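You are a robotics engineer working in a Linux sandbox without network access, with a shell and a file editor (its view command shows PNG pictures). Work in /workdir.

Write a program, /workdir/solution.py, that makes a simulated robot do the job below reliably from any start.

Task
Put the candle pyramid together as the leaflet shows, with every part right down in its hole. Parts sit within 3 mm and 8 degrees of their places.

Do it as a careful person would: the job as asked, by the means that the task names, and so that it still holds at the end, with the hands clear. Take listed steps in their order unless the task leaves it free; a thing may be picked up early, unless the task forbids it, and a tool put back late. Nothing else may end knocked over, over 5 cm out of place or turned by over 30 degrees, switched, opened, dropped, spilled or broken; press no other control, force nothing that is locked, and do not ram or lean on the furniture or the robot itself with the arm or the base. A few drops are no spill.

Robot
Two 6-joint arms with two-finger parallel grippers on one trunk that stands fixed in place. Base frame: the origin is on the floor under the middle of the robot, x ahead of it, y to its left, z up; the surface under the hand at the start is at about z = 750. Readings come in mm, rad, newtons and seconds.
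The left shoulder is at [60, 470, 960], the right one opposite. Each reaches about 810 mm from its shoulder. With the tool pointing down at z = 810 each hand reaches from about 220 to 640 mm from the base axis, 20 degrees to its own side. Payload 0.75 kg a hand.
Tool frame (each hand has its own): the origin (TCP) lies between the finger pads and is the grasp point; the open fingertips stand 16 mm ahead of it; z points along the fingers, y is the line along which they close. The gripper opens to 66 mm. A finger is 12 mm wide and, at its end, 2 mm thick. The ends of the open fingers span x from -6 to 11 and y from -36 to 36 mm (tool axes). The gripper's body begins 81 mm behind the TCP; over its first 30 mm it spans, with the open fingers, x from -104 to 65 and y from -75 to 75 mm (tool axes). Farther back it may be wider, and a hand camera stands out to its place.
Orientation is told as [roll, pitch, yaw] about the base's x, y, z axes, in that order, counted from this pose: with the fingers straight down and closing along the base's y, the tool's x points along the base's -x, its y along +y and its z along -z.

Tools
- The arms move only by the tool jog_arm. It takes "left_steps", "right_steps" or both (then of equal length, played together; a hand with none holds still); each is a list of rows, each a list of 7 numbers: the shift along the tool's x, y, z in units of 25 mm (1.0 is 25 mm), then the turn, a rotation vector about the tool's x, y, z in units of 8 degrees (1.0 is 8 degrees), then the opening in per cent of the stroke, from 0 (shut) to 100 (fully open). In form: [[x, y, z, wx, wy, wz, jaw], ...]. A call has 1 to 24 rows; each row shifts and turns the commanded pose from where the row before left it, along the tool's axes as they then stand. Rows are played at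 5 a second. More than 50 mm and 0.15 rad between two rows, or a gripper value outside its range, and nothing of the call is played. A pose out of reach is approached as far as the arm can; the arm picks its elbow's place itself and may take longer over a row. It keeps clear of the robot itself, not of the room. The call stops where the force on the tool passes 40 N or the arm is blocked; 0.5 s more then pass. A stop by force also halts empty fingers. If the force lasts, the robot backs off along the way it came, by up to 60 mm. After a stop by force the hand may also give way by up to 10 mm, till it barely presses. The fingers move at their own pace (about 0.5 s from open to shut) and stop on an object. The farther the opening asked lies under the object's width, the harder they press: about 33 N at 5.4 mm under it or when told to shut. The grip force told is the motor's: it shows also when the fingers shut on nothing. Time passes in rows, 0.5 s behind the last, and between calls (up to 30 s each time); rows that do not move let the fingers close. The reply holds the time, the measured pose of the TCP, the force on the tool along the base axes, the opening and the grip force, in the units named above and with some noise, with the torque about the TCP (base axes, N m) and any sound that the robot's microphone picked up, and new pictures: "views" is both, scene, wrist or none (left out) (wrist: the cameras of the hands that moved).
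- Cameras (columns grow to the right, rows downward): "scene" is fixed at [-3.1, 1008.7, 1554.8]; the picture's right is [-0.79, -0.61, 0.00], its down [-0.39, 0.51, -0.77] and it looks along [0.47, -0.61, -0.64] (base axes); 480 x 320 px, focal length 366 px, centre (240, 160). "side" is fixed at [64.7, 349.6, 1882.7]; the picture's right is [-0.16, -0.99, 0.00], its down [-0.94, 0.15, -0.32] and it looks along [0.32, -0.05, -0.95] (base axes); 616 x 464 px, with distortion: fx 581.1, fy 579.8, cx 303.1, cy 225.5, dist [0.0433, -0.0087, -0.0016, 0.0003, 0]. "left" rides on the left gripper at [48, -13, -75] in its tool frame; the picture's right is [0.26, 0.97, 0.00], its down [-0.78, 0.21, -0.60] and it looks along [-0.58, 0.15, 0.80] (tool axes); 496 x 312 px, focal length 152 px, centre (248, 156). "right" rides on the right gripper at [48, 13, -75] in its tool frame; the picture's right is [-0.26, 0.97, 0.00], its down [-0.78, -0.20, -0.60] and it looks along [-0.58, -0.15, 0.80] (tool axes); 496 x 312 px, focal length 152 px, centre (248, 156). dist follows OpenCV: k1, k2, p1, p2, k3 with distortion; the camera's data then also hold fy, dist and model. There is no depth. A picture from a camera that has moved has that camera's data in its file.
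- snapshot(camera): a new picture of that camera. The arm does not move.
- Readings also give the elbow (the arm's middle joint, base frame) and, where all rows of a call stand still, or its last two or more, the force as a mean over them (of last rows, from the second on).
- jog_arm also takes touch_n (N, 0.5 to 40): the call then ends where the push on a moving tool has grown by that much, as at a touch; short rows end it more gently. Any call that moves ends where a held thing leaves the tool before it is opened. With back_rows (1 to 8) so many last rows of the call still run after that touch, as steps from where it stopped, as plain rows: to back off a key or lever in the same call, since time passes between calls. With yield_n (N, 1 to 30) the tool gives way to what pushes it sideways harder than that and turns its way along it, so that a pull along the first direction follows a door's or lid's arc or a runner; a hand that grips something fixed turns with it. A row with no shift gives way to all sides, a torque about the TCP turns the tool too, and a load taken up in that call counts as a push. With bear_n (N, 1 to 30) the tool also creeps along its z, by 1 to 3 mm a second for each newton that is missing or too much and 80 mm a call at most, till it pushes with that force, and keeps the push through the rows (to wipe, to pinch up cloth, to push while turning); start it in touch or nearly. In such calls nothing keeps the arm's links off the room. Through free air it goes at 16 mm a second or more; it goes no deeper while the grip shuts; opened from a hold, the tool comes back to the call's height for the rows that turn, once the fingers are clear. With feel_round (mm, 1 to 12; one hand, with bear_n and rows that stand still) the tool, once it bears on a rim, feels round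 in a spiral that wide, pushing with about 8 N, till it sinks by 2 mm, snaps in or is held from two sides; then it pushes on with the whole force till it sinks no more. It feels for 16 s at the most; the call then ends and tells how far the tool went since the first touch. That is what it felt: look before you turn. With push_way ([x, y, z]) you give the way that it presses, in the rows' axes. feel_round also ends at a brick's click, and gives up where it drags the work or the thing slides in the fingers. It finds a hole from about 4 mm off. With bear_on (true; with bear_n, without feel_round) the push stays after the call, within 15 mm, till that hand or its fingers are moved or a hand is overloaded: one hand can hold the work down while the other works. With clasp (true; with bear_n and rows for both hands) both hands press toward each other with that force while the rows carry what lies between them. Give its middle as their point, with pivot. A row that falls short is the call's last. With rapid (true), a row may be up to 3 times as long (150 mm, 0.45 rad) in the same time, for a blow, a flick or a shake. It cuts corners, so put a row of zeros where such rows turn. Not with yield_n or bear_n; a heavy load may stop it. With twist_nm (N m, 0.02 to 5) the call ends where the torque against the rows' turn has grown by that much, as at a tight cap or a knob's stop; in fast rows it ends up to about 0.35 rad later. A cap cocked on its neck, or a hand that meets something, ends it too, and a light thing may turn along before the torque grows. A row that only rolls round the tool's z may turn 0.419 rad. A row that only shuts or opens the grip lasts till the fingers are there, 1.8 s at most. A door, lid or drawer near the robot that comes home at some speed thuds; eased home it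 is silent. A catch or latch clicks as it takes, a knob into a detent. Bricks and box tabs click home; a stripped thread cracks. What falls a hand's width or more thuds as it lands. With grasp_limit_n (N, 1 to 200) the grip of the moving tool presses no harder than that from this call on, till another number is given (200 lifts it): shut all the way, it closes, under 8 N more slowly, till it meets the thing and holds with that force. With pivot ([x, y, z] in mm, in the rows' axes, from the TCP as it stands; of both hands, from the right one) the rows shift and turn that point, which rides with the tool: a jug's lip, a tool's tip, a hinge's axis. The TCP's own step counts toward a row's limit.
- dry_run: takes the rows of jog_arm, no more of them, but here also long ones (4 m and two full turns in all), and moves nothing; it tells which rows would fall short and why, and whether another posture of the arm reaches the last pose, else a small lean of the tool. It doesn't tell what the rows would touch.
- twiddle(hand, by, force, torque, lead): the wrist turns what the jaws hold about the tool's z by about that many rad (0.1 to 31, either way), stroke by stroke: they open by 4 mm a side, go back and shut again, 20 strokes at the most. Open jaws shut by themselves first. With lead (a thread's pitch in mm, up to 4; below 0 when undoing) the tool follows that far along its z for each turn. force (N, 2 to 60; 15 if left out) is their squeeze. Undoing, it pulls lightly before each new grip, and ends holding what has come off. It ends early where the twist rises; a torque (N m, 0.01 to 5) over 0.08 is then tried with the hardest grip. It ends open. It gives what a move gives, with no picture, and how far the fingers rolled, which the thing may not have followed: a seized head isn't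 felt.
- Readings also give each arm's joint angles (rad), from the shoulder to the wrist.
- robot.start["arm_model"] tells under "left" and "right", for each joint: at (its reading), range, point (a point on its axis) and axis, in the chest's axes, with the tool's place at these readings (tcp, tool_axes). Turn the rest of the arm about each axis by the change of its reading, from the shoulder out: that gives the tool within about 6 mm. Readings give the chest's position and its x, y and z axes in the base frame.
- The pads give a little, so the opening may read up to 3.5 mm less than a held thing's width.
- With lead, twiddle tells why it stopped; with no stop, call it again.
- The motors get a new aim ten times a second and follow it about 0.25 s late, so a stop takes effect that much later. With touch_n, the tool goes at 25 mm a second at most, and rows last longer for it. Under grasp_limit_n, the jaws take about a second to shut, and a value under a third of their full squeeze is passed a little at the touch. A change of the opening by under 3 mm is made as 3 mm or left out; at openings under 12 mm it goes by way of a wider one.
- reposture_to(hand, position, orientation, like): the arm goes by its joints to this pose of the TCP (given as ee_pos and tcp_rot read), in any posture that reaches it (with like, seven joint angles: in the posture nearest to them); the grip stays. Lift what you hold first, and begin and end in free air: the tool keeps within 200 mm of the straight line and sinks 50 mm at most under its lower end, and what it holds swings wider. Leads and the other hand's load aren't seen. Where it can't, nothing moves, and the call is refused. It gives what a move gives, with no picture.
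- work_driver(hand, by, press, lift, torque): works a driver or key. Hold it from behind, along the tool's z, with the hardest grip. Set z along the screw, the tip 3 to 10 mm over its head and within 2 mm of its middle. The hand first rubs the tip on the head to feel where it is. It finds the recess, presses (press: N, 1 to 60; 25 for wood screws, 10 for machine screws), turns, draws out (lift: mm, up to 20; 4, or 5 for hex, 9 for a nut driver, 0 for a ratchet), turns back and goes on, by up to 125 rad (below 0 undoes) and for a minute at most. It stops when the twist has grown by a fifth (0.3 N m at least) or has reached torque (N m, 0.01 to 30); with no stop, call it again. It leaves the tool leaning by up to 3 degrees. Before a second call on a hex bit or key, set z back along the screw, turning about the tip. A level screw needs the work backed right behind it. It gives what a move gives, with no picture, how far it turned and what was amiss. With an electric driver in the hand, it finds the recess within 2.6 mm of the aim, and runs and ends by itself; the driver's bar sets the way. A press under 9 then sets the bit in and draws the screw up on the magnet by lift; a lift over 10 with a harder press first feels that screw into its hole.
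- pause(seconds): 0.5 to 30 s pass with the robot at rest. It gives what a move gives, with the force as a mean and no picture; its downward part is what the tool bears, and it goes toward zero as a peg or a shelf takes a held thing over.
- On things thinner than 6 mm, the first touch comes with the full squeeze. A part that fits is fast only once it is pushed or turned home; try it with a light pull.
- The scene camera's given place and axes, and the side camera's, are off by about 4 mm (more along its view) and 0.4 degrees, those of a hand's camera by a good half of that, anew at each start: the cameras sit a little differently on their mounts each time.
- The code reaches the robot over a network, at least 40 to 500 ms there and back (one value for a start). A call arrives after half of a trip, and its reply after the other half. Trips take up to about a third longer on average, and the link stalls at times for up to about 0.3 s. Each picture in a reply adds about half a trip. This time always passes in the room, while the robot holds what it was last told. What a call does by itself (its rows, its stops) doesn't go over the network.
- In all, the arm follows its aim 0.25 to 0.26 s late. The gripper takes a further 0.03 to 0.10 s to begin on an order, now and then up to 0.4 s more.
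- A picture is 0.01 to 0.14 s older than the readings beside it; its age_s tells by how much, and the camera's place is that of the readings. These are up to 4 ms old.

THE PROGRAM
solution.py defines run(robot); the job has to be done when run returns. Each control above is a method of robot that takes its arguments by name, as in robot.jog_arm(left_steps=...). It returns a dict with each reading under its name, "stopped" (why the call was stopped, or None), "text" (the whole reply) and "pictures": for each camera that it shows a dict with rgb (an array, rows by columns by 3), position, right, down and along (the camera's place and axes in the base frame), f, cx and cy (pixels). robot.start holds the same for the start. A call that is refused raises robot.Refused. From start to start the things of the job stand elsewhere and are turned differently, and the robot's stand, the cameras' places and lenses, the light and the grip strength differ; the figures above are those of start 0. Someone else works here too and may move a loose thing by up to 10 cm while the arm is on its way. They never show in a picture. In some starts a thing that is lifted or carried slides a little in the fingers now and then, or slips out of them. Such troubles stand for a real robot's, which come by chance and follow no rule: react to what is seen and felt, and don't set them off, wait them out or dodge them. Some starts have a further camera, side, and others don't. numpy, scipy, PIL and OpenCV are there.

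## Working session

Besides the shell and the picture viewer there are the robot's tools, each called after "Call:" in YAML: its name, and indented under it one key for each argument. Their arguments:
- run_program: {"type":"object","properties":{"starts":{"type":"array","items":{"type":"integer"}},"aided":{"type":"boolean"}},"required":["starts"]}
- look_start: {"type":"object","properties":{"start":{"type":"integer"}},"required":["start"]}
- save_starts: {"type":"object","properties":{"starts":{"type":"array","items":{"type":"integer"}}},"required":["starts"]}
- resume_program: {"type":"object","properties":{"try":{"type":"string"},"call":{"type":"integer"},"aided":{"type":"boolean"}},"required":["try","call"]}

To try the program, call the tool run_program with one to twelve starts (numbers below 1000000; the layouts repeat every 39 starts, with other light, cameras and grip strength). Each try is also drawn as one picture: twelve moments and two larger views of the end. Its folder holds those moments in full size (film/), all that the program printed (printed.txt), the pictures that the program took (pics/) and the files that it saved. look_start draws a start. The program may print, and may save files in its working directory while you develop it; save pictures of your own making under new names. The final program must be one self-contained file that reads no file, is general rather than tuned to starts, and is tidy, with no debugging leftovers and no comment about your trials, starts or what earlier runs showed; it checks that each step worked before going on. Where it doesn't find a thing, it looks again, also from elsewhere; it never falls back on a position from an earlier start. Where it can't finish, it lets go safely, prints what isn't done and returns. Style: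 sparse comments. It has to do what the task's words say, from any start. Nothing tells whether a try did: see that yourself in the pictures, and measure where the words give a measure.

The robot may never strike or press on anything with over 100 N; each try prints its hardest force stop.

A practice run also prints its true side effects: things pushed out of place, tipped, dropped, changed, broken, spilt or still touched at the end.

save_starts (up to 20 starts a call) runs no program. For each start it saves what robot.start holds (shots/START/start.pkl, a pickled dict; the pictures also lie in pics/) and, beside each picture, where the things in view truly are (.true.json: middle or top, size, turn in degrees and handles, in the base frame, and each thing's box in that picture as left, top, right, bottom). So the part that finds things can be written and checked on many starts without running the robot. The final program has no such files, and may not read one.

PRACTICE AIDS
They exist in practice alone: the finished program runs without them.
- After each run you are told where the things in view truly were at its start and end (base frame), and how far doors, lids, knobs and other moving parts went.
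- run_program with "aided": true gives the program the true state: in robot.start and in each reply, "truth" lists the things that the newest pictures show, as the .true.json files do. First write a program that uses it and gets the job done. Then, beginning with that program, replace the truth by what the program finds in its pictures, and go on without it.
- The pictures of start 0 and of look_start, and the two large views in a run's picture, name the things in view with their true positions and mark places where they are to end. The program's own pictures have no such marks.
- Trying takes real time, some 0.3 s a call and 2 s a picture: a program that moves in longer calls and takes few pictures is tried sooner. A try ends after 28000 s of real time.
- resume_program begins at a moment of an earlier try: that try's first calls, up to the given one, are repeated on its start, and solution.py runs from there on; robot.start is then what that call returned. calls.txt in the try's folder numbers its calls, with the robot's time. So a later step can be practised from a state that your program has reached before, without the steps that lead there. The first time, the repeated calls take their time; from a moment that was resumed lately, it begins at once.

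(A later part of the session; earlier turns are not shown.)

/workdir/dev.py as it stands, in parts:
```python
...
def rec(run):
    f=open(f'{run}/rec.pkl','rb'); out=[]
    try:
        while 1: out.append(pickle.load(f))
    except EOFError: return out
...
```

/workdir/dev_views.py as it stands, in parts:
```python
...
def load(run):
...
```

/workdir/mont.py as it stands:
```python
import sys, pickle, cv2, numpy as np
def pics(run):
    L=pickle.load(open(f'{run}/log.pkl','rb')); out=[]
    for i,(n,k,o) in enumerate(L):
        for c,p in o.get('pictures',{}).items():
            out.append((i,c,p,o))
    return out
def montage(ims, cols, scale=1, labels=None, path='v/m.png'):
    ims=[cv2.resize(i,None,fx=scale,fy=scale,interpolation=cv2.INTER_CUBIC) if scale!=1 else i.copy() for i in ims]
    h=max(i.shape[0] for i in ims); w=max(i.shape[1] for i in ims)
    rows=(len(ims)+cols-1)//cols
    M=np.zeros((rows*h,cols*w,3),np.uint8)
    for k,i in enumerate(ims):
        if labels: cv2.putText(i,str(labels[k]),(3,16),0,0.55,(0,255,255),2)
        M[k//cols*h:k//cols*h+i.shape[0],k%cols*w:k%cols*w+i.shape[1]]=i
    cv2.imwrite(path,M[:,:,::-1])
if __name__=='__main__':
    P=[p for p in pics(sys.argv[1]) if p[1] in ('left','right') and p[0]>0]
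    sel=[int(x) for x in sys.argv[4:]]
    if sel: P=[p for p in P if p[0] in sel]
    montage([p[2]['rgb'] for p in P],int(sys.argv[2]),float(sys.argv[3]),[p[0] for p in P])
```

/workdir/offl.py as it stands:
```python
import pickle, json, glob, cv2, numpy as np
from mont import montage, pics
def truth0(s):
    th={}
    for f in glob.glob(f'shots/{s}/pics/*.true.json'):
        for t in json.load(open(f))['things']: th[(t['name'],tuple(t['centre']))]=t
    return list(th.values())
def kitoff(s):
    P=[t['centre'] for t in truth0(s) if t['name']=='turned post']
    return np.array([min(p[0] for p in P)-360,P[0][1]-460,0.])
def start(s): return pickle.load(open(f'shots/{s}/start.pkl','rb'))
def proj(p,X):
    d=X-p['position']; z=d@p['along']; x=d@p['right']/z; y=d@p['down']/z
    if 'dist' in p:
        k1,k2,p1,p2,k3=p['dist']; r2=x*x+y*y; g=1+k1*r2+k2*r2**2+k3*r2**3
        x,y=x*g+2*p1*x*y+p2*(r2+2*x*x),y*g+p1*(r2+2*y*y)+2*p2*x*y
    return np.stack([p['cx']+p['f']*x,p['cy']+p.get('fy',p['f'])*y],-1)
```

Call:
run_program:
  starts: [159,168,170,171,174,176,180,182,185,187,193,194]
  aided: true

```text
start 159: the program ran to its end; ended at 1476 s after 884 calls; force stops 0; side effects: none; picture: runs/042_start159/film.png
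truly, at the start (base frame, mm): snow disc middle [335.0, 148.0, 785.0], turned -97.0 degrees; wooden fir middle [485.0, 453.0, 794.0], turned -172.0 degrees; wooden snowman middle [452.0, 372.0, 793.0], turned 171.0 degrees; turned post middle [360.0, 410.0, 838.0], turned -90.0 degrees; pyramid candle middle [360.0, -5.0, 797.0], turned -90.0 degrees; turned post middle [440.0, 410.0, 838.0], turned -90.0 degrees; pyramid candle middle [436.0, -7.0, 798.0], turned -95.0 degrees; turned post middle [520.0, 410.0, 838.0], turned -90.0 degrees; pyramid candle middle [523.0, -8.0, 798.0], turned -84.0 degrees; turned post middle [600.0, 410.0, 838.0], turned -90.0 degrees; pyramid candle middle [600.0, -5.0, 797.0], turned -90.0 degrees; cross frame middle [635.0, 534.0, 767.0], turned -48.0 degrees; hub shaft middle [483.0, -111.0, 829.0], turned 86.0 degrees; wooden vane middle [340.0, 544.0, 777.0], turned 90.0 degrees; wooden vane middle [430.0, 545.0, 777.0], turned 90.0 degrees; wooden vane middle [340.0, -125.0, 777.0], turned -90.0 degrees
truly, at the end (base frame, mm): snow disc middle [335.0, 148.0, 785.0], turned -97.0 degrees; wooden fir middle [485.0, 453.0, 794.0], turned -172.0 degrees; wooden snowman middle [452.0, 372.0, 793.0], turned 171.0 degrees; turned post middle [649.0, 49.0, 758.0], turned -180.0 degrees; pyramid candle middle [360.0, -5.0, 797.0], turned -90.0 degrees; turned post middle [324.0, 342.0, 770.0], turned -108.0 degrees; pyramid candle middle [436.0, -7.0, 798.0], turned -96.0 degrees; turned post middle [506.0, 205.0, 845.0], turned -145.0 degrees; pyramid candle middle [523.0, -8.0, 798.0], turned -84.0 degrees; turned post middle [572.0, 298.0, 838.0], turned -7.0 degrees; pyramid candle middle [600.0, -5.0, 797.0], turned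 -90.0 degrees; cross frame middle [635.0, 534.0, 767.0], turned -48.0 degrees; hub shaft middle [485.0, -110.0, 829.0], turned 85.0 degrees; wooden vane middle [340.0, 545.0, 777.0], turned 90.0 degrees; wooden vane middle [430.0, 545.0, 777.0], turned 90.0 degrees; wooden vane middle [340.0, -124.0, 777.0], turned -90.0 degrees
trouble: jumped
trouble: the post is not where it was
trouble: jumped
trouble: the post is not where it was
trouble: jumped
trouble: the post is not where it was
trouble: jumped
not done: 3 x post

start 168: the program ran to its end; ended at 2036 s after 1162 calls; force stops 1, the hardest at 40 N; side effects: py vane0 on the floor; picture: runs/042_start168/film.png
truly, at the start (base frame, mm): snow disc middle [355.0, 155.0, 787.0], turned -90.0 degrees; wooden fir middle [299.0, 371.0, 794.0], turned -112.0 degrees; wooden snowman middle [298.0, 262.0, 793.0], turned -55.0 degrees; turned post middle [360.0, 460.0, 838.0], turned -90.0 degrees; pyramid candle middle [360.0, 45.0, 797.0], turned -90.0 degrees; turned post middle [440.0, 460.0, 838.0], turned -90.0 degrees; pyramid candle middle [440.0, 45.0, 797.0], turned -90.0 degrees; turned post middle [520.0, 460.0, 838.0], turned -90.0 degrees; pyramid candle middle [520.0, 45.0, 797.0], turned -90.0 degrees; turned post middle [600.0, 460.0, 838.0], turned -90.0 degrees; pyramid candle middle [600.0, 45.0, 797.0], turned -90.0 degrees; cross frame middle [575.0, 577.0, 767.0], turned -136.0 degrees; hub shaft middle [548.0, 119.0, 795.0], turned -128.0 degrees; wooden vane middle [284.0, 632.0, 763.0], turned 70.0 degrees; wooden vane middle [430.0, 594.0, 777.0], turned 90.0 degrees; wooden vane middle [340.0, -75.0, 777.0], turned -90.0 degrees
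truly, at the end (base frame, mm): snow disc middle [314.0, 190.0, 787.0], turned -87.0 degrees; wooden fir middle [246.0, 403.0, 794.0], turned -109.0 degrees; wooden snowman middle [250.0, 294.0, 793.0], turned -52.0 degrees; turned post middle [534.0, 359.0, 845.0], turned -89.0 degrees; pyramid candle middle [324.0, 81.0, 797.0], turned -87.0 degrees; turned post middle [418.0, 368.0, 790.0], turned -178.0 degrees; pyramid candle middle [404.0, 85.0, 797.0], turned -87.0 degrees; turned post middle [538.0, 310.0, 790.0], turned -146.0 degrees; pyramid candle middle [484.0, 89.0, 797.0], turned -87.0 degrees; turned post middle [516.0, 274.0, 838.0], turned -122.0 degrees; pyramid candle middle [564.0, 93.0, 797.0], turned -87.0 degrees; cross frame middle [510.0, 623.0, 767.0], turned -133.0 degrees; hub shaft middle [508.0, 165.0, 795.0], turned -123.0 degrees; wooden vane middle [364.0, 633.0, 777.0], turned 93.0 degrees; wooden vane middle [311.0, -40.0, 777.0], turned -87.0 degrees; wooden vane middle [396.0, -35.0, 777.0], turned -87.0 degrees
trouble: jumped
trouble: the post is not where it was
trouble: jumped
trouble: the post is not where it was
not done: 2 x post

start 170: the program ran to its end; ended at 2157 s after 1122 calls; force stops 0; side effects: py disc on the floor; picture: runs/042_start170/film.png
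truly, at the start (base frame, mm): snow disc middle [298.0, 121.0, 783.0], turned -47.0 degrees; wooden fir middle [389.0, 242.0, 774.0], turned 99.0 degrees; wooden snowman middle [340.0, 453.0, 793.0], turned 120.0 degrees; turned post middle [360.0, 410.0, 838.0], turned -90.0 degrees; pyramid candle middle [360.0, -5.0, 797.0], turned -90.0 degrees; turned post middle [440.0, 410.0, 838.0], turned -90.0 degrees; pyramid candle middle [440.0, -5.0, 797.0], turned -90.0 degrees; turned post middle [520.0, 410.0, 838.0], turned -90.0 degrees; pyramid candle middle [520.0, -5.0, 797.0], turned -90.0 degrees; turned post middle [600.0, 410.0, 838.0], turned -90.0 degrees; pyramid candle middle [600.0, -5.0, 797.0], turned -90.0 degrees; cross frame middle [608.0, 563.0, 767.0], turned 45.0 degrees; hub shaft middle [564.0, 79.0, 795.0], turned -72.0 degrees; wooden vane middle [313.0, 544.0, 764.0], turned 40.0 degrees; wooden vane middle [430.0, 544.0, 777.0], turned 90.0 degrees; wooden vane middle [311.0, -153.0, 764.0], turned -52.0 degrees
truly, at the end (base frame, mm): wooden fir middle [336.0, 273.0, 774.0], turned 95.0 degrees; wooden snowman middle [283.0, 484.0, 793.0], turned 122.0 degrees; turned post middle [650.0, 219.0, 758.0], turned 180.0 degrees; pyramid candle middle [323.0, 27.0, 797.0], turned -87.0 degrees; turned post middle [543.0, 244.0, 790.0], turned -150.0 degrees; pyramid candle middle [403.0, 30.0, 797.0], turned -87.0 degrees; turned post middle [518.0, 249.0, 838.0], turned -131.0 degrees; pyramid candle middle [483.0, 34.0, 797.0], turned -87.0 degrees; turned post middle [653.0, 406.0, 758.0], turned 180.0 degrees; pyramid candle middle [563.0, 37.0, 797.0], turned -87.0 degrees; cross frame middle [546.0, 605.0, 767.0], turned 47.0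 degrees; hub shaft middle [523.0, 120.0, 795.0], turned -69.0 degrees; wooden vane middle [253.0, 574.0, 764.0], turned 42.0 degrees; wooden vane middle [369.0, 579.0, 777.0], turned 93.0 degrees; wooden vane middle [283.0, -124.0, 764.0], turned -49.0 degrees; wooden vane middle [393.0, -90.0, 777.0], turned -87.0 degrees
trouble: jumped
trouble: the post is not where it was
trouble: jumped
trouble: the post is not where it was
trouble: jumped
trouble: the post is not where it was
trouble: there is no way to bring a post to its place
not done: 3 x post

start 171: the program ran to its end; ended at 1173 s after 665 calls; force stops 0; side effects: none; picture: runs/042_start171/film.png
truly, at the start (base frame, mm): snow disc middle [300.0, 129.0, 783.0], turned -91.0 degrees; wooden fir middle [306.0, 47.0, 794.0], turned 130.0 degrees; wooden snowman middle [337.0, 237.0, 793.0], turned 66.0 degrees; turned post middle [360.0, 460.0, 838.0], turned -90.0 degrees; pyramid candle middle [360.0, 45.0, 797.0], turned -90.0 degrees; turned post middle [440.0, 460.0, 838.0], turned -90.0 degrees; pyramid candle middle [440.0, 45.0, 797.0], turned -90.0 degrees; turned post middle [520.0, 460.0, 838.0], turned -90.0 degrees; pyramid candle middle [517.0, 42.0, 798.0], turned -96.0 degrees; turned post middle [600.0, 460.0, 838.0], turned -90.0 degrees; pyramid candle middle [600.0, 45.0, 797.0], turned -90.0 degrees; cross frame middle [611.0, 576.0, 767.0], turned 40.0 degrees; hub shaft middle [518.0, 127.0, 829.0], turned -58.0 degrees; wooden vane middle [332.0, 403.0, 764.0], turned -9.0 degrees; wooden vane middle [430.0, 594.0, 777.0], turned 90.0 degrees; wooden vane middle [340.0, -75.0, 777.0], turned -90.0 degrees
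truly, at the end (base frame, mm): snow disc middle [300.0, 129.0, 783.0], turned -91.0 degrees; wooden fir middle [306.0, 47.0, 794.0], turned 130.0 degrees; wooden snowman middle [337.0, 237.0, 793.0], turned 66.0 degrees; turned post middle [545.0, 299.0, 790.0], turned 39.0 degrees; pyramid candle middle [360.0, 45.0, 797.0], turned -90.0 degrees; turned post middle [440.0, 460.0, 838.0], turned -12.0 degrees; pyramid candle middle [440.0, 45.0, 797.0], turned -90.0 degrees; turned post middle [463.0, 436.0, 770.0], turned 90.0 degrees; pyramid candle middle [517.0, 42.0, 798.0], turned -96.0 degrees; turned post middle [649.0, 95.0, 758.0], turned 0.0 degrees; pyramid candle middle [600.0, 45.0, 797.0], turned -90.0 degrees; cross frame middle [611.0, 576.0, 767.0], turned 40.0 degrees; hub shaft middle [558.0, 116.0, 829.0], turned -48.0 degrees; wooden vane middle [332.0, 403.0, 764.0], turned -9.0 degrees; wooden vane middle [430.0, 594.0, 777.0], turned 90.0 degrees; wooden vane middle [340.0, -75.0, 777.0], turned -90.0 degrees
trouble: jumped
trouble: the post is not where it was
trouble: jumped
trouble: the post is not where it was
trouble: the post is not where it was
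trouble: jumped
trouble: the post is not where it was
not done: 3 x post

start 174: the program ran to its end; ended at 1210 s after 754 calls; force stops 0; side effects: none; picture: runs/042_start174/film.png
truly, at the start (base frame, mm): snow disc middle [355.0, 105.0, 787.0], turned -90.0 degrees; wooden fir middle [306.0, 198.0, 794.0], turned 130.0 degrees; wooden snowman middle [335.0, 350.0, 793.0], turned -152.0 degrees; turned post middle [360.0, 410.0, 838.0], turned -90.0 degrees; pyramid candle middle [360.0, -5.0, 797.0], turned -90.0 degrees; turned post middle [440.0, 410.0, 838.0], turned -90.0 degrees; pyramid candle middle [440.0, -5.0, 797.0], turned -90.0 degrees; turned post middle [520.0, 410.0, 838.0], turned -90.0 degrees; pyramid candle middle [520.0, -5.0, 797.0], turned -90.0 degrees; turned post middle [600.0, 410.0, 838.0], turned -90.0 degrees; pyramid candle middle [600.0, -5.0, 797.0], turned -90.0 degrees; cross frame middle [599.0, 541.0, 767.0], turned -152.0 degrees; hub shaft middle [589.0, 63.0, 848.0], turned -90.0 degrees; wooden vane middle [318.0, 588.0, 764.0], turned 35.0 degrees; wooden vane middle [430.0, 544.0, 777.0], turned 90.0 degrees; wooden vane middle [312.0, -158.0, 764.0], turned 39.0 degrees
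truly, at the end (base frame, mm): snow disc middle [355.0, 105.0, 787.0], turned -90.0 degrees; wooden fir middle [306.0, 198.0, 794.0], turned 130.0 degrees; wooden snowman middle [335.0, 350.0, 793.0], turned -152.0 degrees; turned post middle [653.0, 380.0, 758.0], turned 0.0 degrees; pyramid candle middle [360.0, -5.0, 797.0], turned -90.0 degrees; turned post middle [618.0, 185.0, 841.0], turned 71.0 degrees; pyramid candle middle [440.0, -5.0, 797.0], turned -90.0 degrees; turned post middle [454.0, 369.0, 770.0], turned 75.0 degrees; pyramid candle middle [520.0, -5.0, 797.0], turned -90.0 degrees; turned post middle [627.0, 364.0, 778.0], turned -56.0 degrees; pyramid candle middle [600.0, -5.0, 797.0], turned -90.0 degrees; cross frame middle [599.0, 541.0, 767.0], turned -152.0 degrees; hub shaft middle [589.0, 62.0, 848.0], turned -91.0 degrees; wooden vane middle [318.0, 588.0, 764.0], turned 35.0 degrees; wooden vane middle [430.0, 544.0, 777.0], turned 90.0 degrees; wooden vane middle [312.0, -158.0, 764.0], turned 39.0 degrees
trouble: jumped
trouble: the post is not where it was
trouble: jumped
trouble: the post is not where it was
trouble: jumped
trouble: the post is not where it was
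trouble: jumped
not done: 3 x post

start 176: the program ran to its end; ended at 2164 s after 1175 calls; force stops 0; side effects: none; picture: runs/042_start176/film.png
truly, at the start (base frame, mm): snow disc middle [452.0, 71.0, 786.0], turned -87.0 degrees; wooden fir middle [321.0, 395.0, 794.0], turned 96.0 degrees; wooden snowman middle [349.0, 46.0, 793.0], turned 137.0 degrees; turned post middle [360.0, 410.0, 838.0], turned -90.0 degrees; pyramid candle middle [360.0, -5.0, 797.0], turned -90.0 degrees; turned post middle [440.0, 410.0, 838.0], turned -90.0 degrees; pyramid candle middle [440.0, -5.0, 797.0], turned -90.0 degrees; turned post middle [520.0, 410.0, 838.0], turned -90.0 degrees; pyramid candle middle [520.0, -5.0, 797.0], turned -90.0 degrees; turned post middle [600.0, 410.0, 838.0], turned -90.0 degrees; pyramid candle middle [600.0, -5.0, 797.0], turned -90.0 degrees; cross frame middle [580.0, 590.0, 767.0], turned -2.0 degrees; hub shaft middle [589.0, 64.0, 848.0], turned -90.0 degrees; wooden vane middle [340.0, 544.0, 777.0], turned 90.0 degrees; wooden vane middle [430.0, 545.0, 777.0], turned 90.0 degrees; wooden vane middle [340.0, -125.0, 777.0], turned -90.0 degrees
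truly, at the end (base frame, mm): snow disc middle [452.0, 71.0, 786.0], turned -87.0 degrees; wooden fir middle [321.0, 395.0, 794.0], turned 96.0 degrees; wooden snowman middle [349.0, 46.0, 793.0], turned 137.0 degrees; turned post middle [577.0, 193.0, 838.0], turned 42.0 degrees; pyramid candle middle [360.0, -5.0, 797.0], turned -90.0 degrees; turned post middle [523.0, 289.0, 790.0], turned -140.0 degrees; pyramid candle middle [440.0, -5.0, 797.0], turned -90.0 degrees; turned post middle [483.0, 291.0, 838.0], turned -127.0 degrees; pyramid candle middle [520.0, -5.0, 797.0], turned -90.0 degrees; turned post middle [579.0, 289.0, 838.0], turned -55.0 degrees; pyramid candle middle [600.0, -5.0, 797.0], turned -90.0 degrees; cross frame middle [580.0, 590.0, 767.0], turned -2.0 degrees; hub shaft middle [588.0, 62.0, 848.0], turned -92.0 degrees; wooden vane middle [340.0, 545.0, 777.0], turned 90.0 degrees; wooden vane middle [430.0, 545.0, 777.0], turned 90.0 degrees; wooden vane middle [340.0, -124.0, 777.0], turned -90.0 degrees
trouble: jumped
trouble: the post is not where it was
trouble: jumped
trouble: the post is not where it was
trouble: the post is not where it was
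not done: 1 x post

start 180: the program ran to its end; ended at 2220 s after 1128 calls; force stops 0; side effects: none; picture: runs/042_start180/film.png
truly, at the start (base frame, mm): snow disc middle [355.0, 146.0, 785.0], turned 179.0 degrees; wooden fir middle [483.0, 510.0, 794.0], turned -9.0 degrees; wooden snowman middle [307.0, 261.0, 793.0], turned 38.0 degrees; turned post middle [360.0, 410.0, 838.0], turned -90.0 degrees; pyramid candle middle [360.0, -5.0, 797.0], turned -90.0 degrees; turned post middle [440.0, 410.0, 838.0], turned -90.0 degrees; pyramid candle middle [440.0, -5.0, 797.0], turned -90.0 degrees; turned post middle [520.0, 410.0, 838.0], turned -90.0 degrees; pyramid candle middle [520.0, -5.0, 797.0], turned -90.0 degrees; turned post middle [600.0, 410.0, 838.0], turned -90.0 degrees; pyramid candle middle [600.0, -5.0, 797.0], turned -90.0 degrees; cross frame middle [620.0, 602.0, 767.0], turned -8.0 degrees; hub shaft middle [496.0, 74.0, 795.0], turned 38.0 degrees; wooden vane middle [340.0, 544.0, 777.0], turned 90.0 degrees; wooden vane middle [430.0, 544.0, 777.0], turned 90.0 degrees; wooden vane middle [323.0, -154.0, 764.0], turned -6.0 degrees
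truly, at the end (base frame, mm): snow disc middle [355.0, 146.0, 785.0], turned 179.0 degrees; wooden fir middle [483.0, 510.0, 794.0], turned -9.0 degrees; wooden snowman middle [307.0, 261.0, 793.0], turned 38.0 degrees; turned post middle [511.0, 300.0, 790.0], turned 83.0 degrees; pyramid candle middle [360.0, -5.0, 797.0], turned -90.0 degrees; turned post middle [621.0, 83.0, 770.0], turned -161.0 degrees; pyramid candle middle [440.0, -5.0, 797.0], turned -90.0 degrees; turned post middle [364.0, 386.0, 770.0], turned 90.0 degrees; pyramid candle middle [520.0, -5.0, 797.0], turned -90.0 degrees; turned post middle [539.0, 320.0, 838.0], turned -88.0 degrees; pyramid candle middle [600.0, -5.0, 797.0], turned -90.0 degrees; cross frame middle [620.0, 602.0, 767.0], turned -8.0 degrees; hub shaft middle [495.0, 74.0, 795.0], turned 39.0 degrees; wooden vane middle [340.0, 544.0, 777.0], turned 90.0 degrees; wooden vane middle [430.0, 544.0, 777.0], turned 90.0 degrees; wooden vane middle [323.0, -154.0, 764.0], turned -6.0 degrees
trouble: jumped
trouble: the post is not where it was
trouble: jumped
trouble: the post is not where it was
trouble: jumped
trouble: the post is not where it was
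trouble: jumped
not done: 3 x post

start 182: the program ran to its end; ended at 1484 s after 806 calls; force stops 0; side effects: none; picture: runs/042_start182/film.png
truly, at the start (base frame, mm): snow disc middle [336.0, 82.0, 787.0], turned 23.0 degrees; wooden fir middle [315.0, 356.0, 794.0], turned 3.0 degrees; wooden snowman middle [312.0, 207.0, 793.0], turned 46.0 degrees; turned post middle [360.0, 410.0, 838.0], turned -90.0 degrees; pyramid candle middle [360.0, -5.0, 797.0], turned -90.0 degrees; turned post middle [440.0, 410.0, 838.0], turned -90.0 degrees; pyramid candle middle [416.0, -54.0, 769.0], turned -87.0 degrees; turned post middle [520.0, 410.0, 838.0], turned -90.0 degrees; pyramid candle middle [522.0, -8.0, 798.0], turned -91.0 degrees; turned post middle [600.0, 410.0, 838.0], turned -90.0 degrees; pyramid candle middle [600.0, -5.0, 797.0], turned -90.0 degrees; cross frame middle [541.0, 607.0, 767.0], turned -164.0 degrees; hub shaft middle [508.0, 2.0, 784.0], turned -26.0 degrees; wooden vane middle [340.0, 544.0, 777.0], turned 90.0 degrees; wooden vane middle [430.0, 545.0, 777.0], turned 90.0 degrees; wooden vane middle [340.0, -125.0, 777.0], turned -90.0 degrees
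truly, at the end (base frame, mm): snow disc middle [336.0, 73.0, 785.0], turned 23.0 degrees; wooden fir middle [315.0, 356.0, 794.0], turned 3.0 degrees; wooden snowman middle [312.0, 207.0, 793.0], turned 46.0 degrees; turned post middle [617.0, 91.0, 770.0], turned 17.0 degrees; pyramid candle middle [360.0, -5.0, 797.0], turned -90.0 degrees; turned post middle [650.0, 319.0, 758.0], turned 0.0 degrees; pyramid candle middle [415.0, -54.0, 769.0], turned -87.0 degrees; turned post middle [575.0, 294.0, 838.0], turned -90.0 degrees; pyramid candle middle [520.0, -4.0, 797.0], turned -90.0 degrees; turned post middle [576.0, 198.0, 838.0], turned -108.0 degrees; pyramid candle middle [600.0, -5.0, 797.0], turned -90.0 degrees; cross frame middle [541.0, 607.0, 767.0], turned -164.0 degrees; hub shaft middle [507.0, 2.0, 784.0], turned -26.0 degrees; wooden vane middle [340.0, 545.0, 777.0], turned 90.0 degrees; wooden vane middle [430.0, 545.0, 777.0], turned 90.0 degrees; wooden vane middle [340.0, -124.0, 777.0], turned -90.0 degrees
trouble: jumped
trouble: the post is not where it was
trouble: jumped
trouble: the post is not where it was
trouble: there is no way to bring a post to its place
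trouble: there is no way to bring a post to its place
trouble: there is no way to bring a post to its place
not done: 2 x post

start 185: the program ran to its end; ended at 1280 s after 794 calls; force stops 0; side effects: py post2 on the floor; picture: runs/042_start185/film.png
truly, at the start (base frame, mm): snow disc middle [296.0, 101.0, 783.0], turned -64.0 degrees; wooden fir middle [387.0, 250.0, 774.0], turned -93.0 degrees; wooden snowman middle [300.0, -10.0, 793.0], turned 76.0 degrees; turned post middle [360.0, 410.0, 838.0], turned -90.0 degrees; pyramid candle middle [360.0, -5.0, 797.0], turned -90.0 degrees; turned post middle [440.0, 410.0, 838.0], turned -90.0 degrees; pyramid candle middle [440.0, -5.0, 797.0], turned -90.0 degrees; turned post middle [520.0, 410.0, 838.0], turned -90.0 degrees; pyramid candle middle [520.0, -5.0, 797.0], turned -90.0 degrees; turned post middle [600.0, 410.0, 838.0], turned -90.0 degrees; pyramid candle middle [600.0, -5.0, 797.0], turned -90.0 degrees; cross frame middle [574.0, 532.0, 767.0], turned 10.0 degrees; hub shaft middle [484.0, 64.0, 789.0], turned -92.0 degrees; wooden vane middle [340.0, 544.0, 777.0], turned 90.0 degrees; wooden vane middle [430.0, 545.0, 777.0], turned 90.0 degrees; wooden vane middle [340.0, -125.0, 777.0], turned -90.0 degrees
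truly, at the end (base frame, mm): snow disc middle [291.0, 101.0, 782.0], turned -65.0 degrees; wooden fir middle [376.0, 258.0, 774.0], turned -97.0 degrees; wooden snowman middle [300.0, -10.0, 793.0], turned 76.0 degrees; turned post middle [650.0, 369.0, 758.0], turned 0.0 degrees; pyramid candle middle [360.0, -5.0, 797.0], turned -90.0 degrees; turned post middle [470.0, 220.0, 790.0], turned 42.0 degrees; pyramid candle middle [440.0, -5.0, 797.0], turned -90.0 degrees; pyramid candle middle [520.0, -5.0, 797.0], turned -90.0 degrees; turned post middle [551.0, 165.0, 790.0], turned -21.0 degrees; pyramid candle middle [600.0, -5.0, 797.0], turned -90.0 degrees; cross frame middle [574.0, 532.0, 767.0], turned 10.0 degrees; hub shaft middle [484.0, 64.0, 788.0], turned -92.0 degrees; wooden vane middle [340.0, 545.0, 777.0], turned 90.0 degrees; wooden vane middle [430.0, 545.0, 777.0], turned 90.0 degrees; wooden vane middle [340.0, -124.0, 777.0], turned -90.0 degrees; wooden vane middle [425.0, -124.0, 777.0], turned -90.0 degrees
trouble: jumped
trouble: the post is not where it was
trouble: jumped
trouble: the post is not where it was
trouble: jumped
trouble: the post is not where it was
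trouble: jumped
not done: 3 x post

start 187: the program ran to its end; ended at 1914 s after 1119 calls; force stops 0; side effects: none; picture: runs/042_start187/film.png
truly, at the start (base frame, mm): snow disc middle [315.0, 129.0, 784.0], turned -103.0 degrees; wooden fir middle [390.0, 259.0, 774.0], turned -86.0 degrees; wooden snowman middle [477.0, 103.0, 793.0], turned -57.0 degrees; turned post middle [360.0, 410.0, 838.0], turned -90.0 degrees; pyramid candle middle [360.0, -5.0, 797.0], turned -90.0 degrees; turned post middle [440.0, 410.0, 838.0], turned -90.0 degrees; pyramid candle middle [441.0, -5.0, 797.0], turned -90.0 degrees; turned post middle [520.0, 410.0, 838.0], turned -90.0 degrees; pyramid candle middle [522.0, -8.0, 798.0], turned -89.0 degrees; turned post middle [600.0, 410.0, 838.0], turned -90.0 degrees; pyramid candle middle [600.0, -5.0, 797.0], turned -90.0 degrees; cross frame middle [587.0, 605.0, 767.0], turned 61.0 degrees; hub shaft middle [486.0, -40.0, 828.0], turned -36.0 degrees; wooden vane middle [340.0, 544.0, 777.0], turned 90.0 degrees; wooden vane middle [430.0, 545.0, 777.0], turned 90.0 degrees; wooden vane middle [340.0, -125.0, 777.0], turned -90.0 degrees
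truly, at the end (base frame, mm): snow disc middle [251.0, 111.0, 782.0], turned -98.0 degrees; wooden fir middle [322.0, 250.0, 774.0], turned -78.0 degrees; wooden snowman middle [424.0, 97.0, 793.0], turned -53.0 degrees; turned post middle [479.0, 283.0, 790.0], turned -123.0 degrees; pyramid candle middle [314.0, -19.0, 797.0], turned -86.0 degrees; turned post middle [650.0, 182.0, 758.0], turned 180.0 degrees; pyramid candle middle [395.0, -13.0, 797.0], turned -86.0 degrees; turned post middle [512.0, 293.0, 838.0], turned 41.0 degrees; pyramid candle middle [473.0, -8.0, 797.0], turned -82.0 degrees; turned post middle [431.0, 176.0, 790.0], turned -43.0 degrees; pyramid candle middle [554.0, -3.0, 797.0], turned -86.0 degrees; cross frame middle [500.0, 605.0, 767.0], turned 65.0 degrees; hub shaft middle [442.0, -45.0, 828.0], turned -32.0 degrees; wooden vane middle [257.0, 528.0, 777.0], turned 94.0 degrees; wooden vane middle [347.0, 534.0, 777.0], turned 94.0 degrees; wooden vane middle [302.0, -139.0, 777.0], turned -86.0 degrees
trouble: jumped
trouble: the post is not where it was
trouble: jumped
trouble: the post is not where it was
trouble: the post is not where it was
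trouble: jumped
trouble: jumped
not done: 3 x post

start 193: the program ran to its end; ended at 1342 s after 754 calls; force stops 0; side effects: none; picture: runs/042_start193/film.png
truly, at the start (base frame, mm): snow disc middle [355.0, 105.0, 787.0], turned -90.0 degrees; wooden fir middle [378.0, 254.0, 794.0], turned -52.0 degrees; wooden snowman middle [456.0, 51.0, 793.0], turned 110.0 degrees; turned post middle [360.0, 410.0, 838.0], turned -90.0 degrees; pyramid candle middle [360.0, -5.0, 797.0], turned -90.0 degrees; turned post middle [440.0, 410.0, 838.0], turned -90.0 degrees; pyramid candle middle [440.0, -5.0, 797.0], turned -90.0 degrees; turned post middle [520.0, 410.0, 838.0], turned -90.0 degrees; pyramid candle middle [520.0, -5.0, 797.0], turned -90.0 degrees; turned post middle [600.0, 410.0, 838.0], turned -90.0 degrees; pyramid candle middle [600.0, -5.0, 797.0], turned -90.0 degrees; cross frame middle [556.0, 536.0, 767.0], turned 76.0 degrees; hub shaft middle [589.0, 63.0, 848.0], turned -90.0 degrees; wooden vane middle [340.0, 544.0, 777.0], turned 90.0 degrees; wooden vane middle [430.0, 544.0, 777.0], turned 90.0 degrees; wooden vane middle [340.0, -125.0, 777.0], turned -90.0 degrees
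truly, at the end (base frame, mm): snow disc middle [355.0, 105.0, 787.0], turned -90.0 degrees; wooden fir middle [372.0, 251.0, 794.0], turned -53.0 degrees; wooden snowman middle [456.0, 51.0, 793.0], turned 110.0 degrees; turned post middle [593.0, 284.0, 838.0], turned 75.0 degrees; pyramid candle middle [360.0, -5.0, 797.0], turned -90.0 degrees; turned post middle [653.0, 76.0, 758.0], turned -179.0 degrees; pyramid candle middle [440.0, -5.0, 797.0], turned -90.0 degrees; turned post middle [455.0, 386.0, 770.0], turned 90.0 degrees; pyramid candle middle [520.0, -5.0, 797.0], turned -90.0 degrees; turned post middle [622.0, 102.0, 778.0], turned 16.0 degrees; pyramid candle middle [600.0, -5.0, 797.0], turned -90.0 degrees; cross frame middle [556.0, 536.0, 767.0], turned 76.0 degrees; hub shaft middle [589.0, 62.0, 848.0], turned -91.0 degrees; wooden vane middle [340.0, 544.0, 777.0], turned 90.0 degrees; wooden vane middle [430.0, 544.0, 777.0], turned 90.0 degrees; wooden vane middle [340.0, -125.0, 777.0], turned -90.0 degrees
trouble: jumped
trouble: the post is not where it was
trouble: jumped
trouble: the post is not where it was
trouble: the post is not where it was
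trouble: jumped
trouble: the post is not where it was
not done: 3 x post

start 194: the program ran to its end; ended at 1170 s after 738 calls; force stops 0; side effects: none; picture: runs/042_start194/film.png
truly, at the start (base frame, mm): snow disc middle [355.0, 105.0, 787.0], turned -90.0 degrees; wooden fir middle [305.0, 420.0, 794.0], turned -28.0 degrees; wooden snowman middle [442.0, 94.0, 793.0], turned -45.0 degrees; turned post middle [360.0, 410.0, 838.0], turned -90.0 degrees; pyramid candle middle [360.0, -5.0, 797.0], turned -90.0 degrees; turned post middle [440.0, 410.0, 838.0], turned -90.0 degrees; pyramid candle middle [440.0, -5.0, 797.0], turned -90.0 degrees; turned post middle [520.0, 410.0, 838.0], turned -90.0 degrees; pyramid candle middle [520.0, -5.0, 797.0], turned -90.0 degrees; turned post middle [600.0, 410.0, 838.0], turned -90.0 degrees; pyramid candle middle [600.0, -5.0, 797.0], turned -90.0 degrees; cross frame middle [590.0, 538.0, 767.0], turned -132.0 degrees; hub shaft middle [589.0, 64.0, 848.0], turned -90.0 degrees; wooden vane middle [340.0, 544.0, 777.0], turned 90.0 degrees; wooden vane middle [430.0, 545.0, 777.0], turned 90.0 degrees; wooden vane middle [301.0, -86.0, 767.0], turned -59.0 degrees
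truly, at the end (base frame, mm): snow disc middle [355.0, 105.0, 787.0], turned -90.0 degrees; wooden fir middle [305.0, 420.0, 794.0], turned -29.0 degrees; wooden snowman middle [442.0, 94.0, 793.0], turned -45.0 degrees; turned post middle [485.0, 84.0, 770.0], turned -51.0 degrees; pyramid candle middle [360.0, -5.0, 797.0], turned -90.0 degrees; turned post middle [634.0, 532.0, 781.0], turned 154.0 degrees; pyramid candle middle [440.0, -5.0, 797.0], turned -90.0 degrees; turned post middle [390.0, 336.0, 770.0], turned -36.0 degrees; pyramid candle middle [520.0, -5.0, 797.0], turned -90.0 degrees; turned post middle [547.0, 287.0, 839.0], turned -66.0 degrees; pyramid candle middle [600.0, -5.0, 797.0], turned -90.0 degrees; cross frame middle [591.0, 540.0, 767.0], turned -131.0 degrees; hub shaft middle [589.0, 62.0, 848.0], turned -90.0 degrees; wooden vane middle [340.0, 545.0, 777.0], turned 90.0 degrees; wooden vane middle [430.0, 545.0, 777.0], turned 90.0 degrees; wooden vane middle [299.0, -87.0, 767.0], turned -61.0 degrees
trouble: jumped
trouble: the post is not where it was
trouble: jumped
trouble: the post is not where it was
trouble: jumped
trouble: the post is not where it was
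trouble: the post is not where it was
trouble: the post is not where it was
not done: 3 x post
```

```bash
cd /workdir && cat > t112.py <<'E'
import glob,sys,numpy as np,collections
R=[]
for f in sorted(glob.glob('runs/%s_*/exp.txt'%sys.argv[1])):
    for l in open(f):
        if l[0]=='#': continue
        w=l.split(); R.append((w[1],int(w[2]),float(w[3]),float(w[4]),float(w[5]),float(w[6]),int(w[7]),w[8]=='JUMP',float(w[9]),f[13:17],int(w[0])))
def tab(name,key):
    d=collections.defaultdict(lambda:[0,0])
    for r in R: d[key(r)][0]+=r[7]; d[key(r)][1]+=1
    print(name,'  '.join('%s:%d/%d'%(k,*d[k]) for k in sorted(d)))
tab('variant',lambda r:r[0]); tab('count',lambda r:r[1]); tab('tilt',lambda r:r[6]); tab('z',lambda r:r[5]); tab('start',lambda r:r[9])
for v in sorted({r[0] for r in R}):
    RR=R; R=[r for r in RR if r[0]==v]; print(v); tab('  z',lambda r:r[5]); tab('  tilt',lambda r:r[6]); R=RR
tab('dx',lambda r:int(round(r[2]))); tab('dy',lambda r:int(round(r[3]))); tab('dz',lambda r:int(round(r[4])))
for r in R:
    if r[7]: print(r)
E
python t112.py 042
```

```text
variant high:32/498  highsteps:11/244  plain:15/495  steps:5/479
count 2:54/1510  3:9/206
tilt 0:8/832  1:36/837  2:19/47
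z 838.0:0/41  839.0:35/1381  840.0:11/180  841.0:11/93  842.0:3/17  843.0:3/4
start t159:6/117  t168:8/259  t170:8/160  t171:4/59  t174:4/96  t176:4/227  t180:9/221  t182:3/132  t185:6/108  t187:4/154  t193:3/107  t194:4/76
high
  z 838.0:0/3  839.0:11/307  840.0:10/117  841.0:7/59  842.0:2/10  843.0:2/2
  tilt 0:5/225  1:19/254  2:8/19
highsteps
  z 838.0:0/1  839.0:6/149  840.0:1/53  841.0:2/32  842.0:1/7  843.0:1/2
  tilt 0:2/112  1:4/121  2:5/11
plain
  z 838.0:0/16  839.0:13/472  840.0:0/5  841.0:2/2
  tilt 0:1/241  1:8/244  2:6/10
steps
  z 838.0:0/21  839.0:5/453  840.0:0/5
  tilt 0:0/254  1:5/218  2:0/7
dx -3:12/23  -2:6/123  -1:10/381  0:15/817  1:11/276  2:8/90  3:1/6
dy -3:1/1  -2:7/45  -1:10/301  0:26/1060  1:13/261  2:5/44  3:1/4
dz -2:0/1  -1:2/9  0:27/1293  1:8/207  2:17/155  3:4/44  4:5/7
('high', 2, -2.7, -0.3, 1.8, 840.0, 2, True, 99.0, 't159', 15)
('highsteps', 2, -0.4, 0.1, 0.2, 839.0, 1, True, 99.0, 't159', 17)
('high', 2, -2.6, 1.0, 1.3, 840.0, 1, True, 31.0, 't159', 22)
('highsteps', 2, -1.8, 1.1, 1.7, 840.0, 2, True, 78.0, 't159', 38)
('high', 2, 1.0, -0.5, 1.5, 840.0, 1, True, 30.0, 't159', 1)
('high', 2, 1.3, -1.3, 2.3, 841.0, 1, True, 52.0, 't159', 43)
('highsteps', 2, -0.3, 1.0, 1.0, 839.0, 1, True, 78.0, 't168', 66)
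('high', 3, -1.3, -0.1, 0.6, 839.0, 1, True, 99.0, 't168', 18)
('high', 3, -3.0, 1.6, 1.6, 840.0, 2, True, 53.0, 't168', 50)
('high', 3, -2.8, 2.9, 3.5, 842.0, 2, True, 10.0, 't168', 64)
('high', 3, -2.8, 1.9, 1.5, 840.0, 2, True, 49.0, 't168', 67)
('highsteps', 3, -2.7, 2.0, 2.9, 841.0, 2, True, 99.0, 't168', 73)
('high', 2, 0.2, -0.1, 2.2, 840.0, 0, True, 19.0, 't168', 43)
('highsteps', 3, -3.4, -0.0, 2.6, 841.0, 2, True, 99.0, 't168', 24)
('plain', 2, 0.3, -0.3, -0.1, 839.0, 1, True, 43.0, 't170', 56)
('steps', 2, 0.3, -0.5, -0.3, 839.0, 1, True, 23.0, 't170', 68)
('highsteps', 2, -3.2, -0.2, 0.1, 839.0, 2, True, 29.0, 't170', 24)
('high', 2, -3.3, 0.1, 0.6, 839.0, 1, True, 17.0, 't170', 43)
('high', 2, -2.4, 0.6, 0.1, 839.0, 2, True, 11.0, 't170', 46)
('high', 2, -0.2, 0.0, 2.8, 841.0, 0, True, 7.0, 't170', 18)
('plain', 2, -0.6, -0.3, 2.5, 841.0, 0, True, 12.0, 't170', 42)
('high', 2, -0.7, 0.2, 3.7, 843.0, 0, True, 20.0, 't170', 43)
('plain', 2, 0.8, -1.0, 0.1, 839.0, 1, True, 48.0, 't171', 6)
('steps', 2, -1.0, -0.6, 0.6, 839.0, 1, True, 11.0, 't171', 23)
('high', 2, -2.5, 1.1, 1.9, 841.0, 1, True, 12.0, 't171', 36)
('plain', 2, 1.6, -1.4, -0.6, 839.0, 2, True, 99.0, 't171', 14)
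('plain', 2, 1.6, -0.4, 0.2, 839.0, 1, True, 26.0, 't174', 48)
('plain', 2, 0.7, -1.3, 0.3, 839.0, 1, True, 99.0, 't174', 0)
('high', 2, -0.9, -0.1, 4.1, 843.0, 1, True, 99.0, 't174', 8)
('high', 2, 0.1, -0.3, 0.8, 839.0, 1, True, 99.0, 't174', 36)
('steps', 2, 2.1, -0.1, -0.3, 839.0, 1, True, 99.0, 't176', 47)
('steps', 2, 1.2, -0.7, 0.1, 839.0, 1, True, 40.0, 't176', 2)
('highsteps', 2, -1.3, 1.2, 0.2, 839.0, 1, True, 37.0, 't176', 45)
('high', 2, 0.2, 0.6, 0.1, 839.0, 1, True, 39.0, 't176', 64)
('high', 2, 0.8, -1.1, -0.2, 839.0, 1, True, 99.0, 't180', 43)
('high', 2, 2.0, -1.9, -0.0, 839.0, 1, True, 57.0, 't180', 57)
('high', 2, -1.3, 0.2, 0.2, 839.0, 0, True, 29.0, 't180', 29)
('high', 2, -0.2, -0.2, 1.9, 840.0, 0, True, 11.0, 't180', 53)
('highsteps', 2, -1.8, 0.8, 0.3, 839.0, 1, True, 9.0, 't180', 17)
('plain', 2, 2.2, -1.5, -0.3, 839.0, 2, True, 17.0, 't180', 41)
('plain', 2, 2.1, -1.7, 0.1, 839.0, 2, True, 24.0, 't180', 48)
('plain', 2, 1.7, -3.1, 0.1, 839.0, 2, True, 31.0, 't180', 62)
('high', 2, 0.9, -2.1, 0.0, 839.0, 1, True, 51.0, 't180', 64)
('high', 2, -3.0, 1.0, 2.0, 841.0, 2, True, 99.0, 't182', 43)
('plain', 2, 1.2, -0.1, -0.3, 839.0, 1, True, 99.0, 't182', 7)
('high', 2, -0.2, 0.4, 2.5, 841.0, 1, True, 6.0, 't182', 29)
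('high', 2, -1.4, 2.5, 0.5, 839.0, 2, True, 18.0, 't185', 1)
('plain', 2, 2.7, -0.7, -0.2, 839.0, 2, True, 22.0, 't185', 35)
('highsteps', 3, 0.0, -0.6, 2.8, 842.0, 0, True, 34.0, 't185', 31)
('high', 3, -1.1, 0.0, 2.3, 841.0, 1, True, 75.0, 't185', 32)
('high', 3, -1.6, 0.6, 3.5, 842.0, 1, True, 99.0, 't185', 53)
('high', 2, 0.2, 0.6, 1.7, 840.0, 1, True, 99.0, 't185', 15)
('highsteps', 2, -3.3, 2.1, 0.3, 839.0, 2, True, 99.0, 't187', 45)
('plain', 2, -1.4, -1.7, -0.2, 839.0, 1, True, 99.0, 't187', 48)
('high', 2, 0.9, -2.0, 2.3, 841.0, 1, True, 162.0, 't187', 32)
('high', 2, -1.5, 0.3, 0.7, 839.0, 1, True, 99.0, 't187', 25)
('plain', 2, 1.6, -0.8, -0.6, 839.0, 2, True, 99.0, 't193', 49)
('plain', 2, 1.4, -1.5, -0.0, 839.0, 1, True, 99.0, 't193', 34)
('plain', 2, 0.8, 0.0, 1.6, 841.0, 1, True, 99.0, 't193', 21)
('high', 2, -2.6, 0.5, 1.8, 840.0, 2, True, 99.0, 't194', 22)
('highsteps', 2, 0.1, 1.2, 4.5, 843.0, 0, True, 26.0, 't194', 31)
('steps', 2, -0.5, 0.7, 0.0, 839.0, 1, True, 99.0, 't194', 40)
('high', 2, -0.3, -0.4, 1.0, 840.0, 1, True, 99.0, 't194', 11)
```

```bash
cd /workdir && cat dev.py | head -60; python - <<'E'
import pickle
f=open('runs/038_start193/rec.pkl','rb')
for n in range(226): o=pickle.load(f)[2]
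print([t for t in o['truth'] if 'post' in t['name']][0])
E
cat >> t112.py <<'E'
print()
RR=R
for v in ('plain','steps'):
    R=[r for r in RR if r[0]==v and r[4]<0.8]; tab(v,lambda r:round(np.hypot(r[2],r[3])/0.4)*4)
R=[r for r in RR if r[4]<0.8 and 'high' not in r[0]]
d=collections.defaultdict(list)
for r in R: d[round(np.hypot(r[2],r[3])/0.4)*4].append(r[6])
print({k:round(np.mean(d[k]),2) for k in sorted(d)})
E
python t112.py 042 | tail -3
```

```text
import glob, pickle, sys, time, os
exec(compile(''.join(open(f).read() for f in sorted(glob.glob('/workdir/src/?_*.py'))),'all.py','exec'))
import offl
from mont import montage
np.set_printoptions(suppress=True,linewidth=200,precision=2)
def rec(run):
    f=open(f'{run}/rec.pkl','rb'); out=[]
    try:
        while 1: out.append(pickle.load(f))
    except EOFError: return out
def dec(o):
    if isinstance(o,dict) and o.get('pictures'): o=dict(o,pictures={c:dict(p,rgb=cv2.imdecode(p['rgb'],1)) if p['rgb'].ndim<3 else p for c,p in o['pictures'].items()})
    return o
def draw(view,targets=None,sc=2,crop=None,dots=True):
    im=cv2.resize((255*(view.rgb/255.)**0.8).astype(np.uint8),None,fx=sc,fy=sc,interpolation=cv2.INTER_CUBIC)
    e=Edges(view,[b for b in view.bodies if b.shape not in (ROOM,LINK,PALM)] if targets is None else targets)
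    if len(e.uv) and dots:
        r,q=e.search(2)
        for uv,a,b in zip(e.uv,r,q):
            u,v=np.round((uv+0.5)*sc-0.5).astype(int); im[v-(sc>1.5):v+1,u-(sc>1.5):u+1]=(0,255,255) if abs(a)<.9 and b>.25 else (255,0,255)
    if crop: im=im[int(crop[1]*sc):int(crop[3]*sc),int(crop[0]*sc):int(crop[2]*sc)].copy()
    return im
class Done(BaseException): pass
class Replay:
    class Refused(Exception): pass
    def __init__(s,run,stop=None): s.R=rec(run); s.start=dec(s.R[0][2]); s.n=0; s.stop=min(stop or 10**6,len(s.R)-1); s.bad=0
    def __getattr__(s,name):
        def f(**k):
            if s.n>=s.stop: raise Done()
            s.n+=1; n,kk,o=s.R[s.n]
            if n!=name or set(k)!=set(kk) or any(np.shape(k[a])!=np.shape(kk[a]) for a in k):
                if not s.bad: print('DIVERGED at',s.n,name,n)
                s.bad+=1
                if n!=name: raise Done()
            if isinstance(o,str): raise s.Refused(o)
            return dec(o)
        return f
def replay(run,stop=None,patch=None,quiet=True,src=None):
    import io,contextlib
    G={'__name__':'sol'}; exec(compile(open(src or run+'/solution.py').read(),'sol.py','exec'),G); r=Replay(run,stop); G['ROBOT']=r
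    if patch: patch(G)
    cwd=os.getcwd(); os.chdir('/tmp')
    try:
        with contextlib.redirect_stdout(io.StringIO() if quiet else sys.stdout): G['run'](r)
    except Done as e:
        tb=e.__traceback__; G['FRAMES']=[]
        while tb: G['FRAMES'].append(tb.tb_frame); tb=tb.tb_next
    except Exception as e: print('ended by',repr(e))
    finally: os.chdir(cwd)
    if r.bad: print('diverged',r.bad)
    return G

def _shapes(): return [KIT, BASE, ROOM, STAND, LINK, PALM, FINGERS[1], FINGERS[-1], UNSEEN] + [k.shape for k in KINDS]
class _U(pickle.Unpickler):
    def persistent_load(s,p):
        return {'class':lambda:globals()[p[1]],'kind':lambda:next(k for k in KINDS if k.name==p[1]),'shape':lambda:_shapes()[p[1]],'none':lambda:None}[p[0]]()
def state(run,call,step=False):
    """The job as it stood at the last dump at or before this call."""
    import io
    f=open('runs/%s/states.pkl'%run,'rb'); last=None
{'name': 'turned post', 'centre': [572.0, 288.0, 839.0], 'size': [17.0, 16.0, 143.0], 'yaw': -98.0, 'tilt': 1, 'foot_top_z': [767.0, 910.0]}
plain 0:0/24  4:1/147  8:0/117  12:2/94  16:3/42  20:2/26  24:1/17  28:3/7  32:0/1  36:1/2
steps 0:0/36  4:1/110  8:1/133  12:2/89  16:0/47  20:1/27  24:0/15  28:0/6  32:0/3  36:0/1  40:0/1
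{0: np.float64(0.25), 4: np.float64(0.27), 8: np.float64(0.36), 12: np.float64(0.58), 16: np.float64(0.85), 20: np.float64(1.04), 24: np.float64(1.03), 28: np.float64(1.54), 32: np.float64(1.5), 36: np.float64(1.67), 40: np.float64(2.0)}
```

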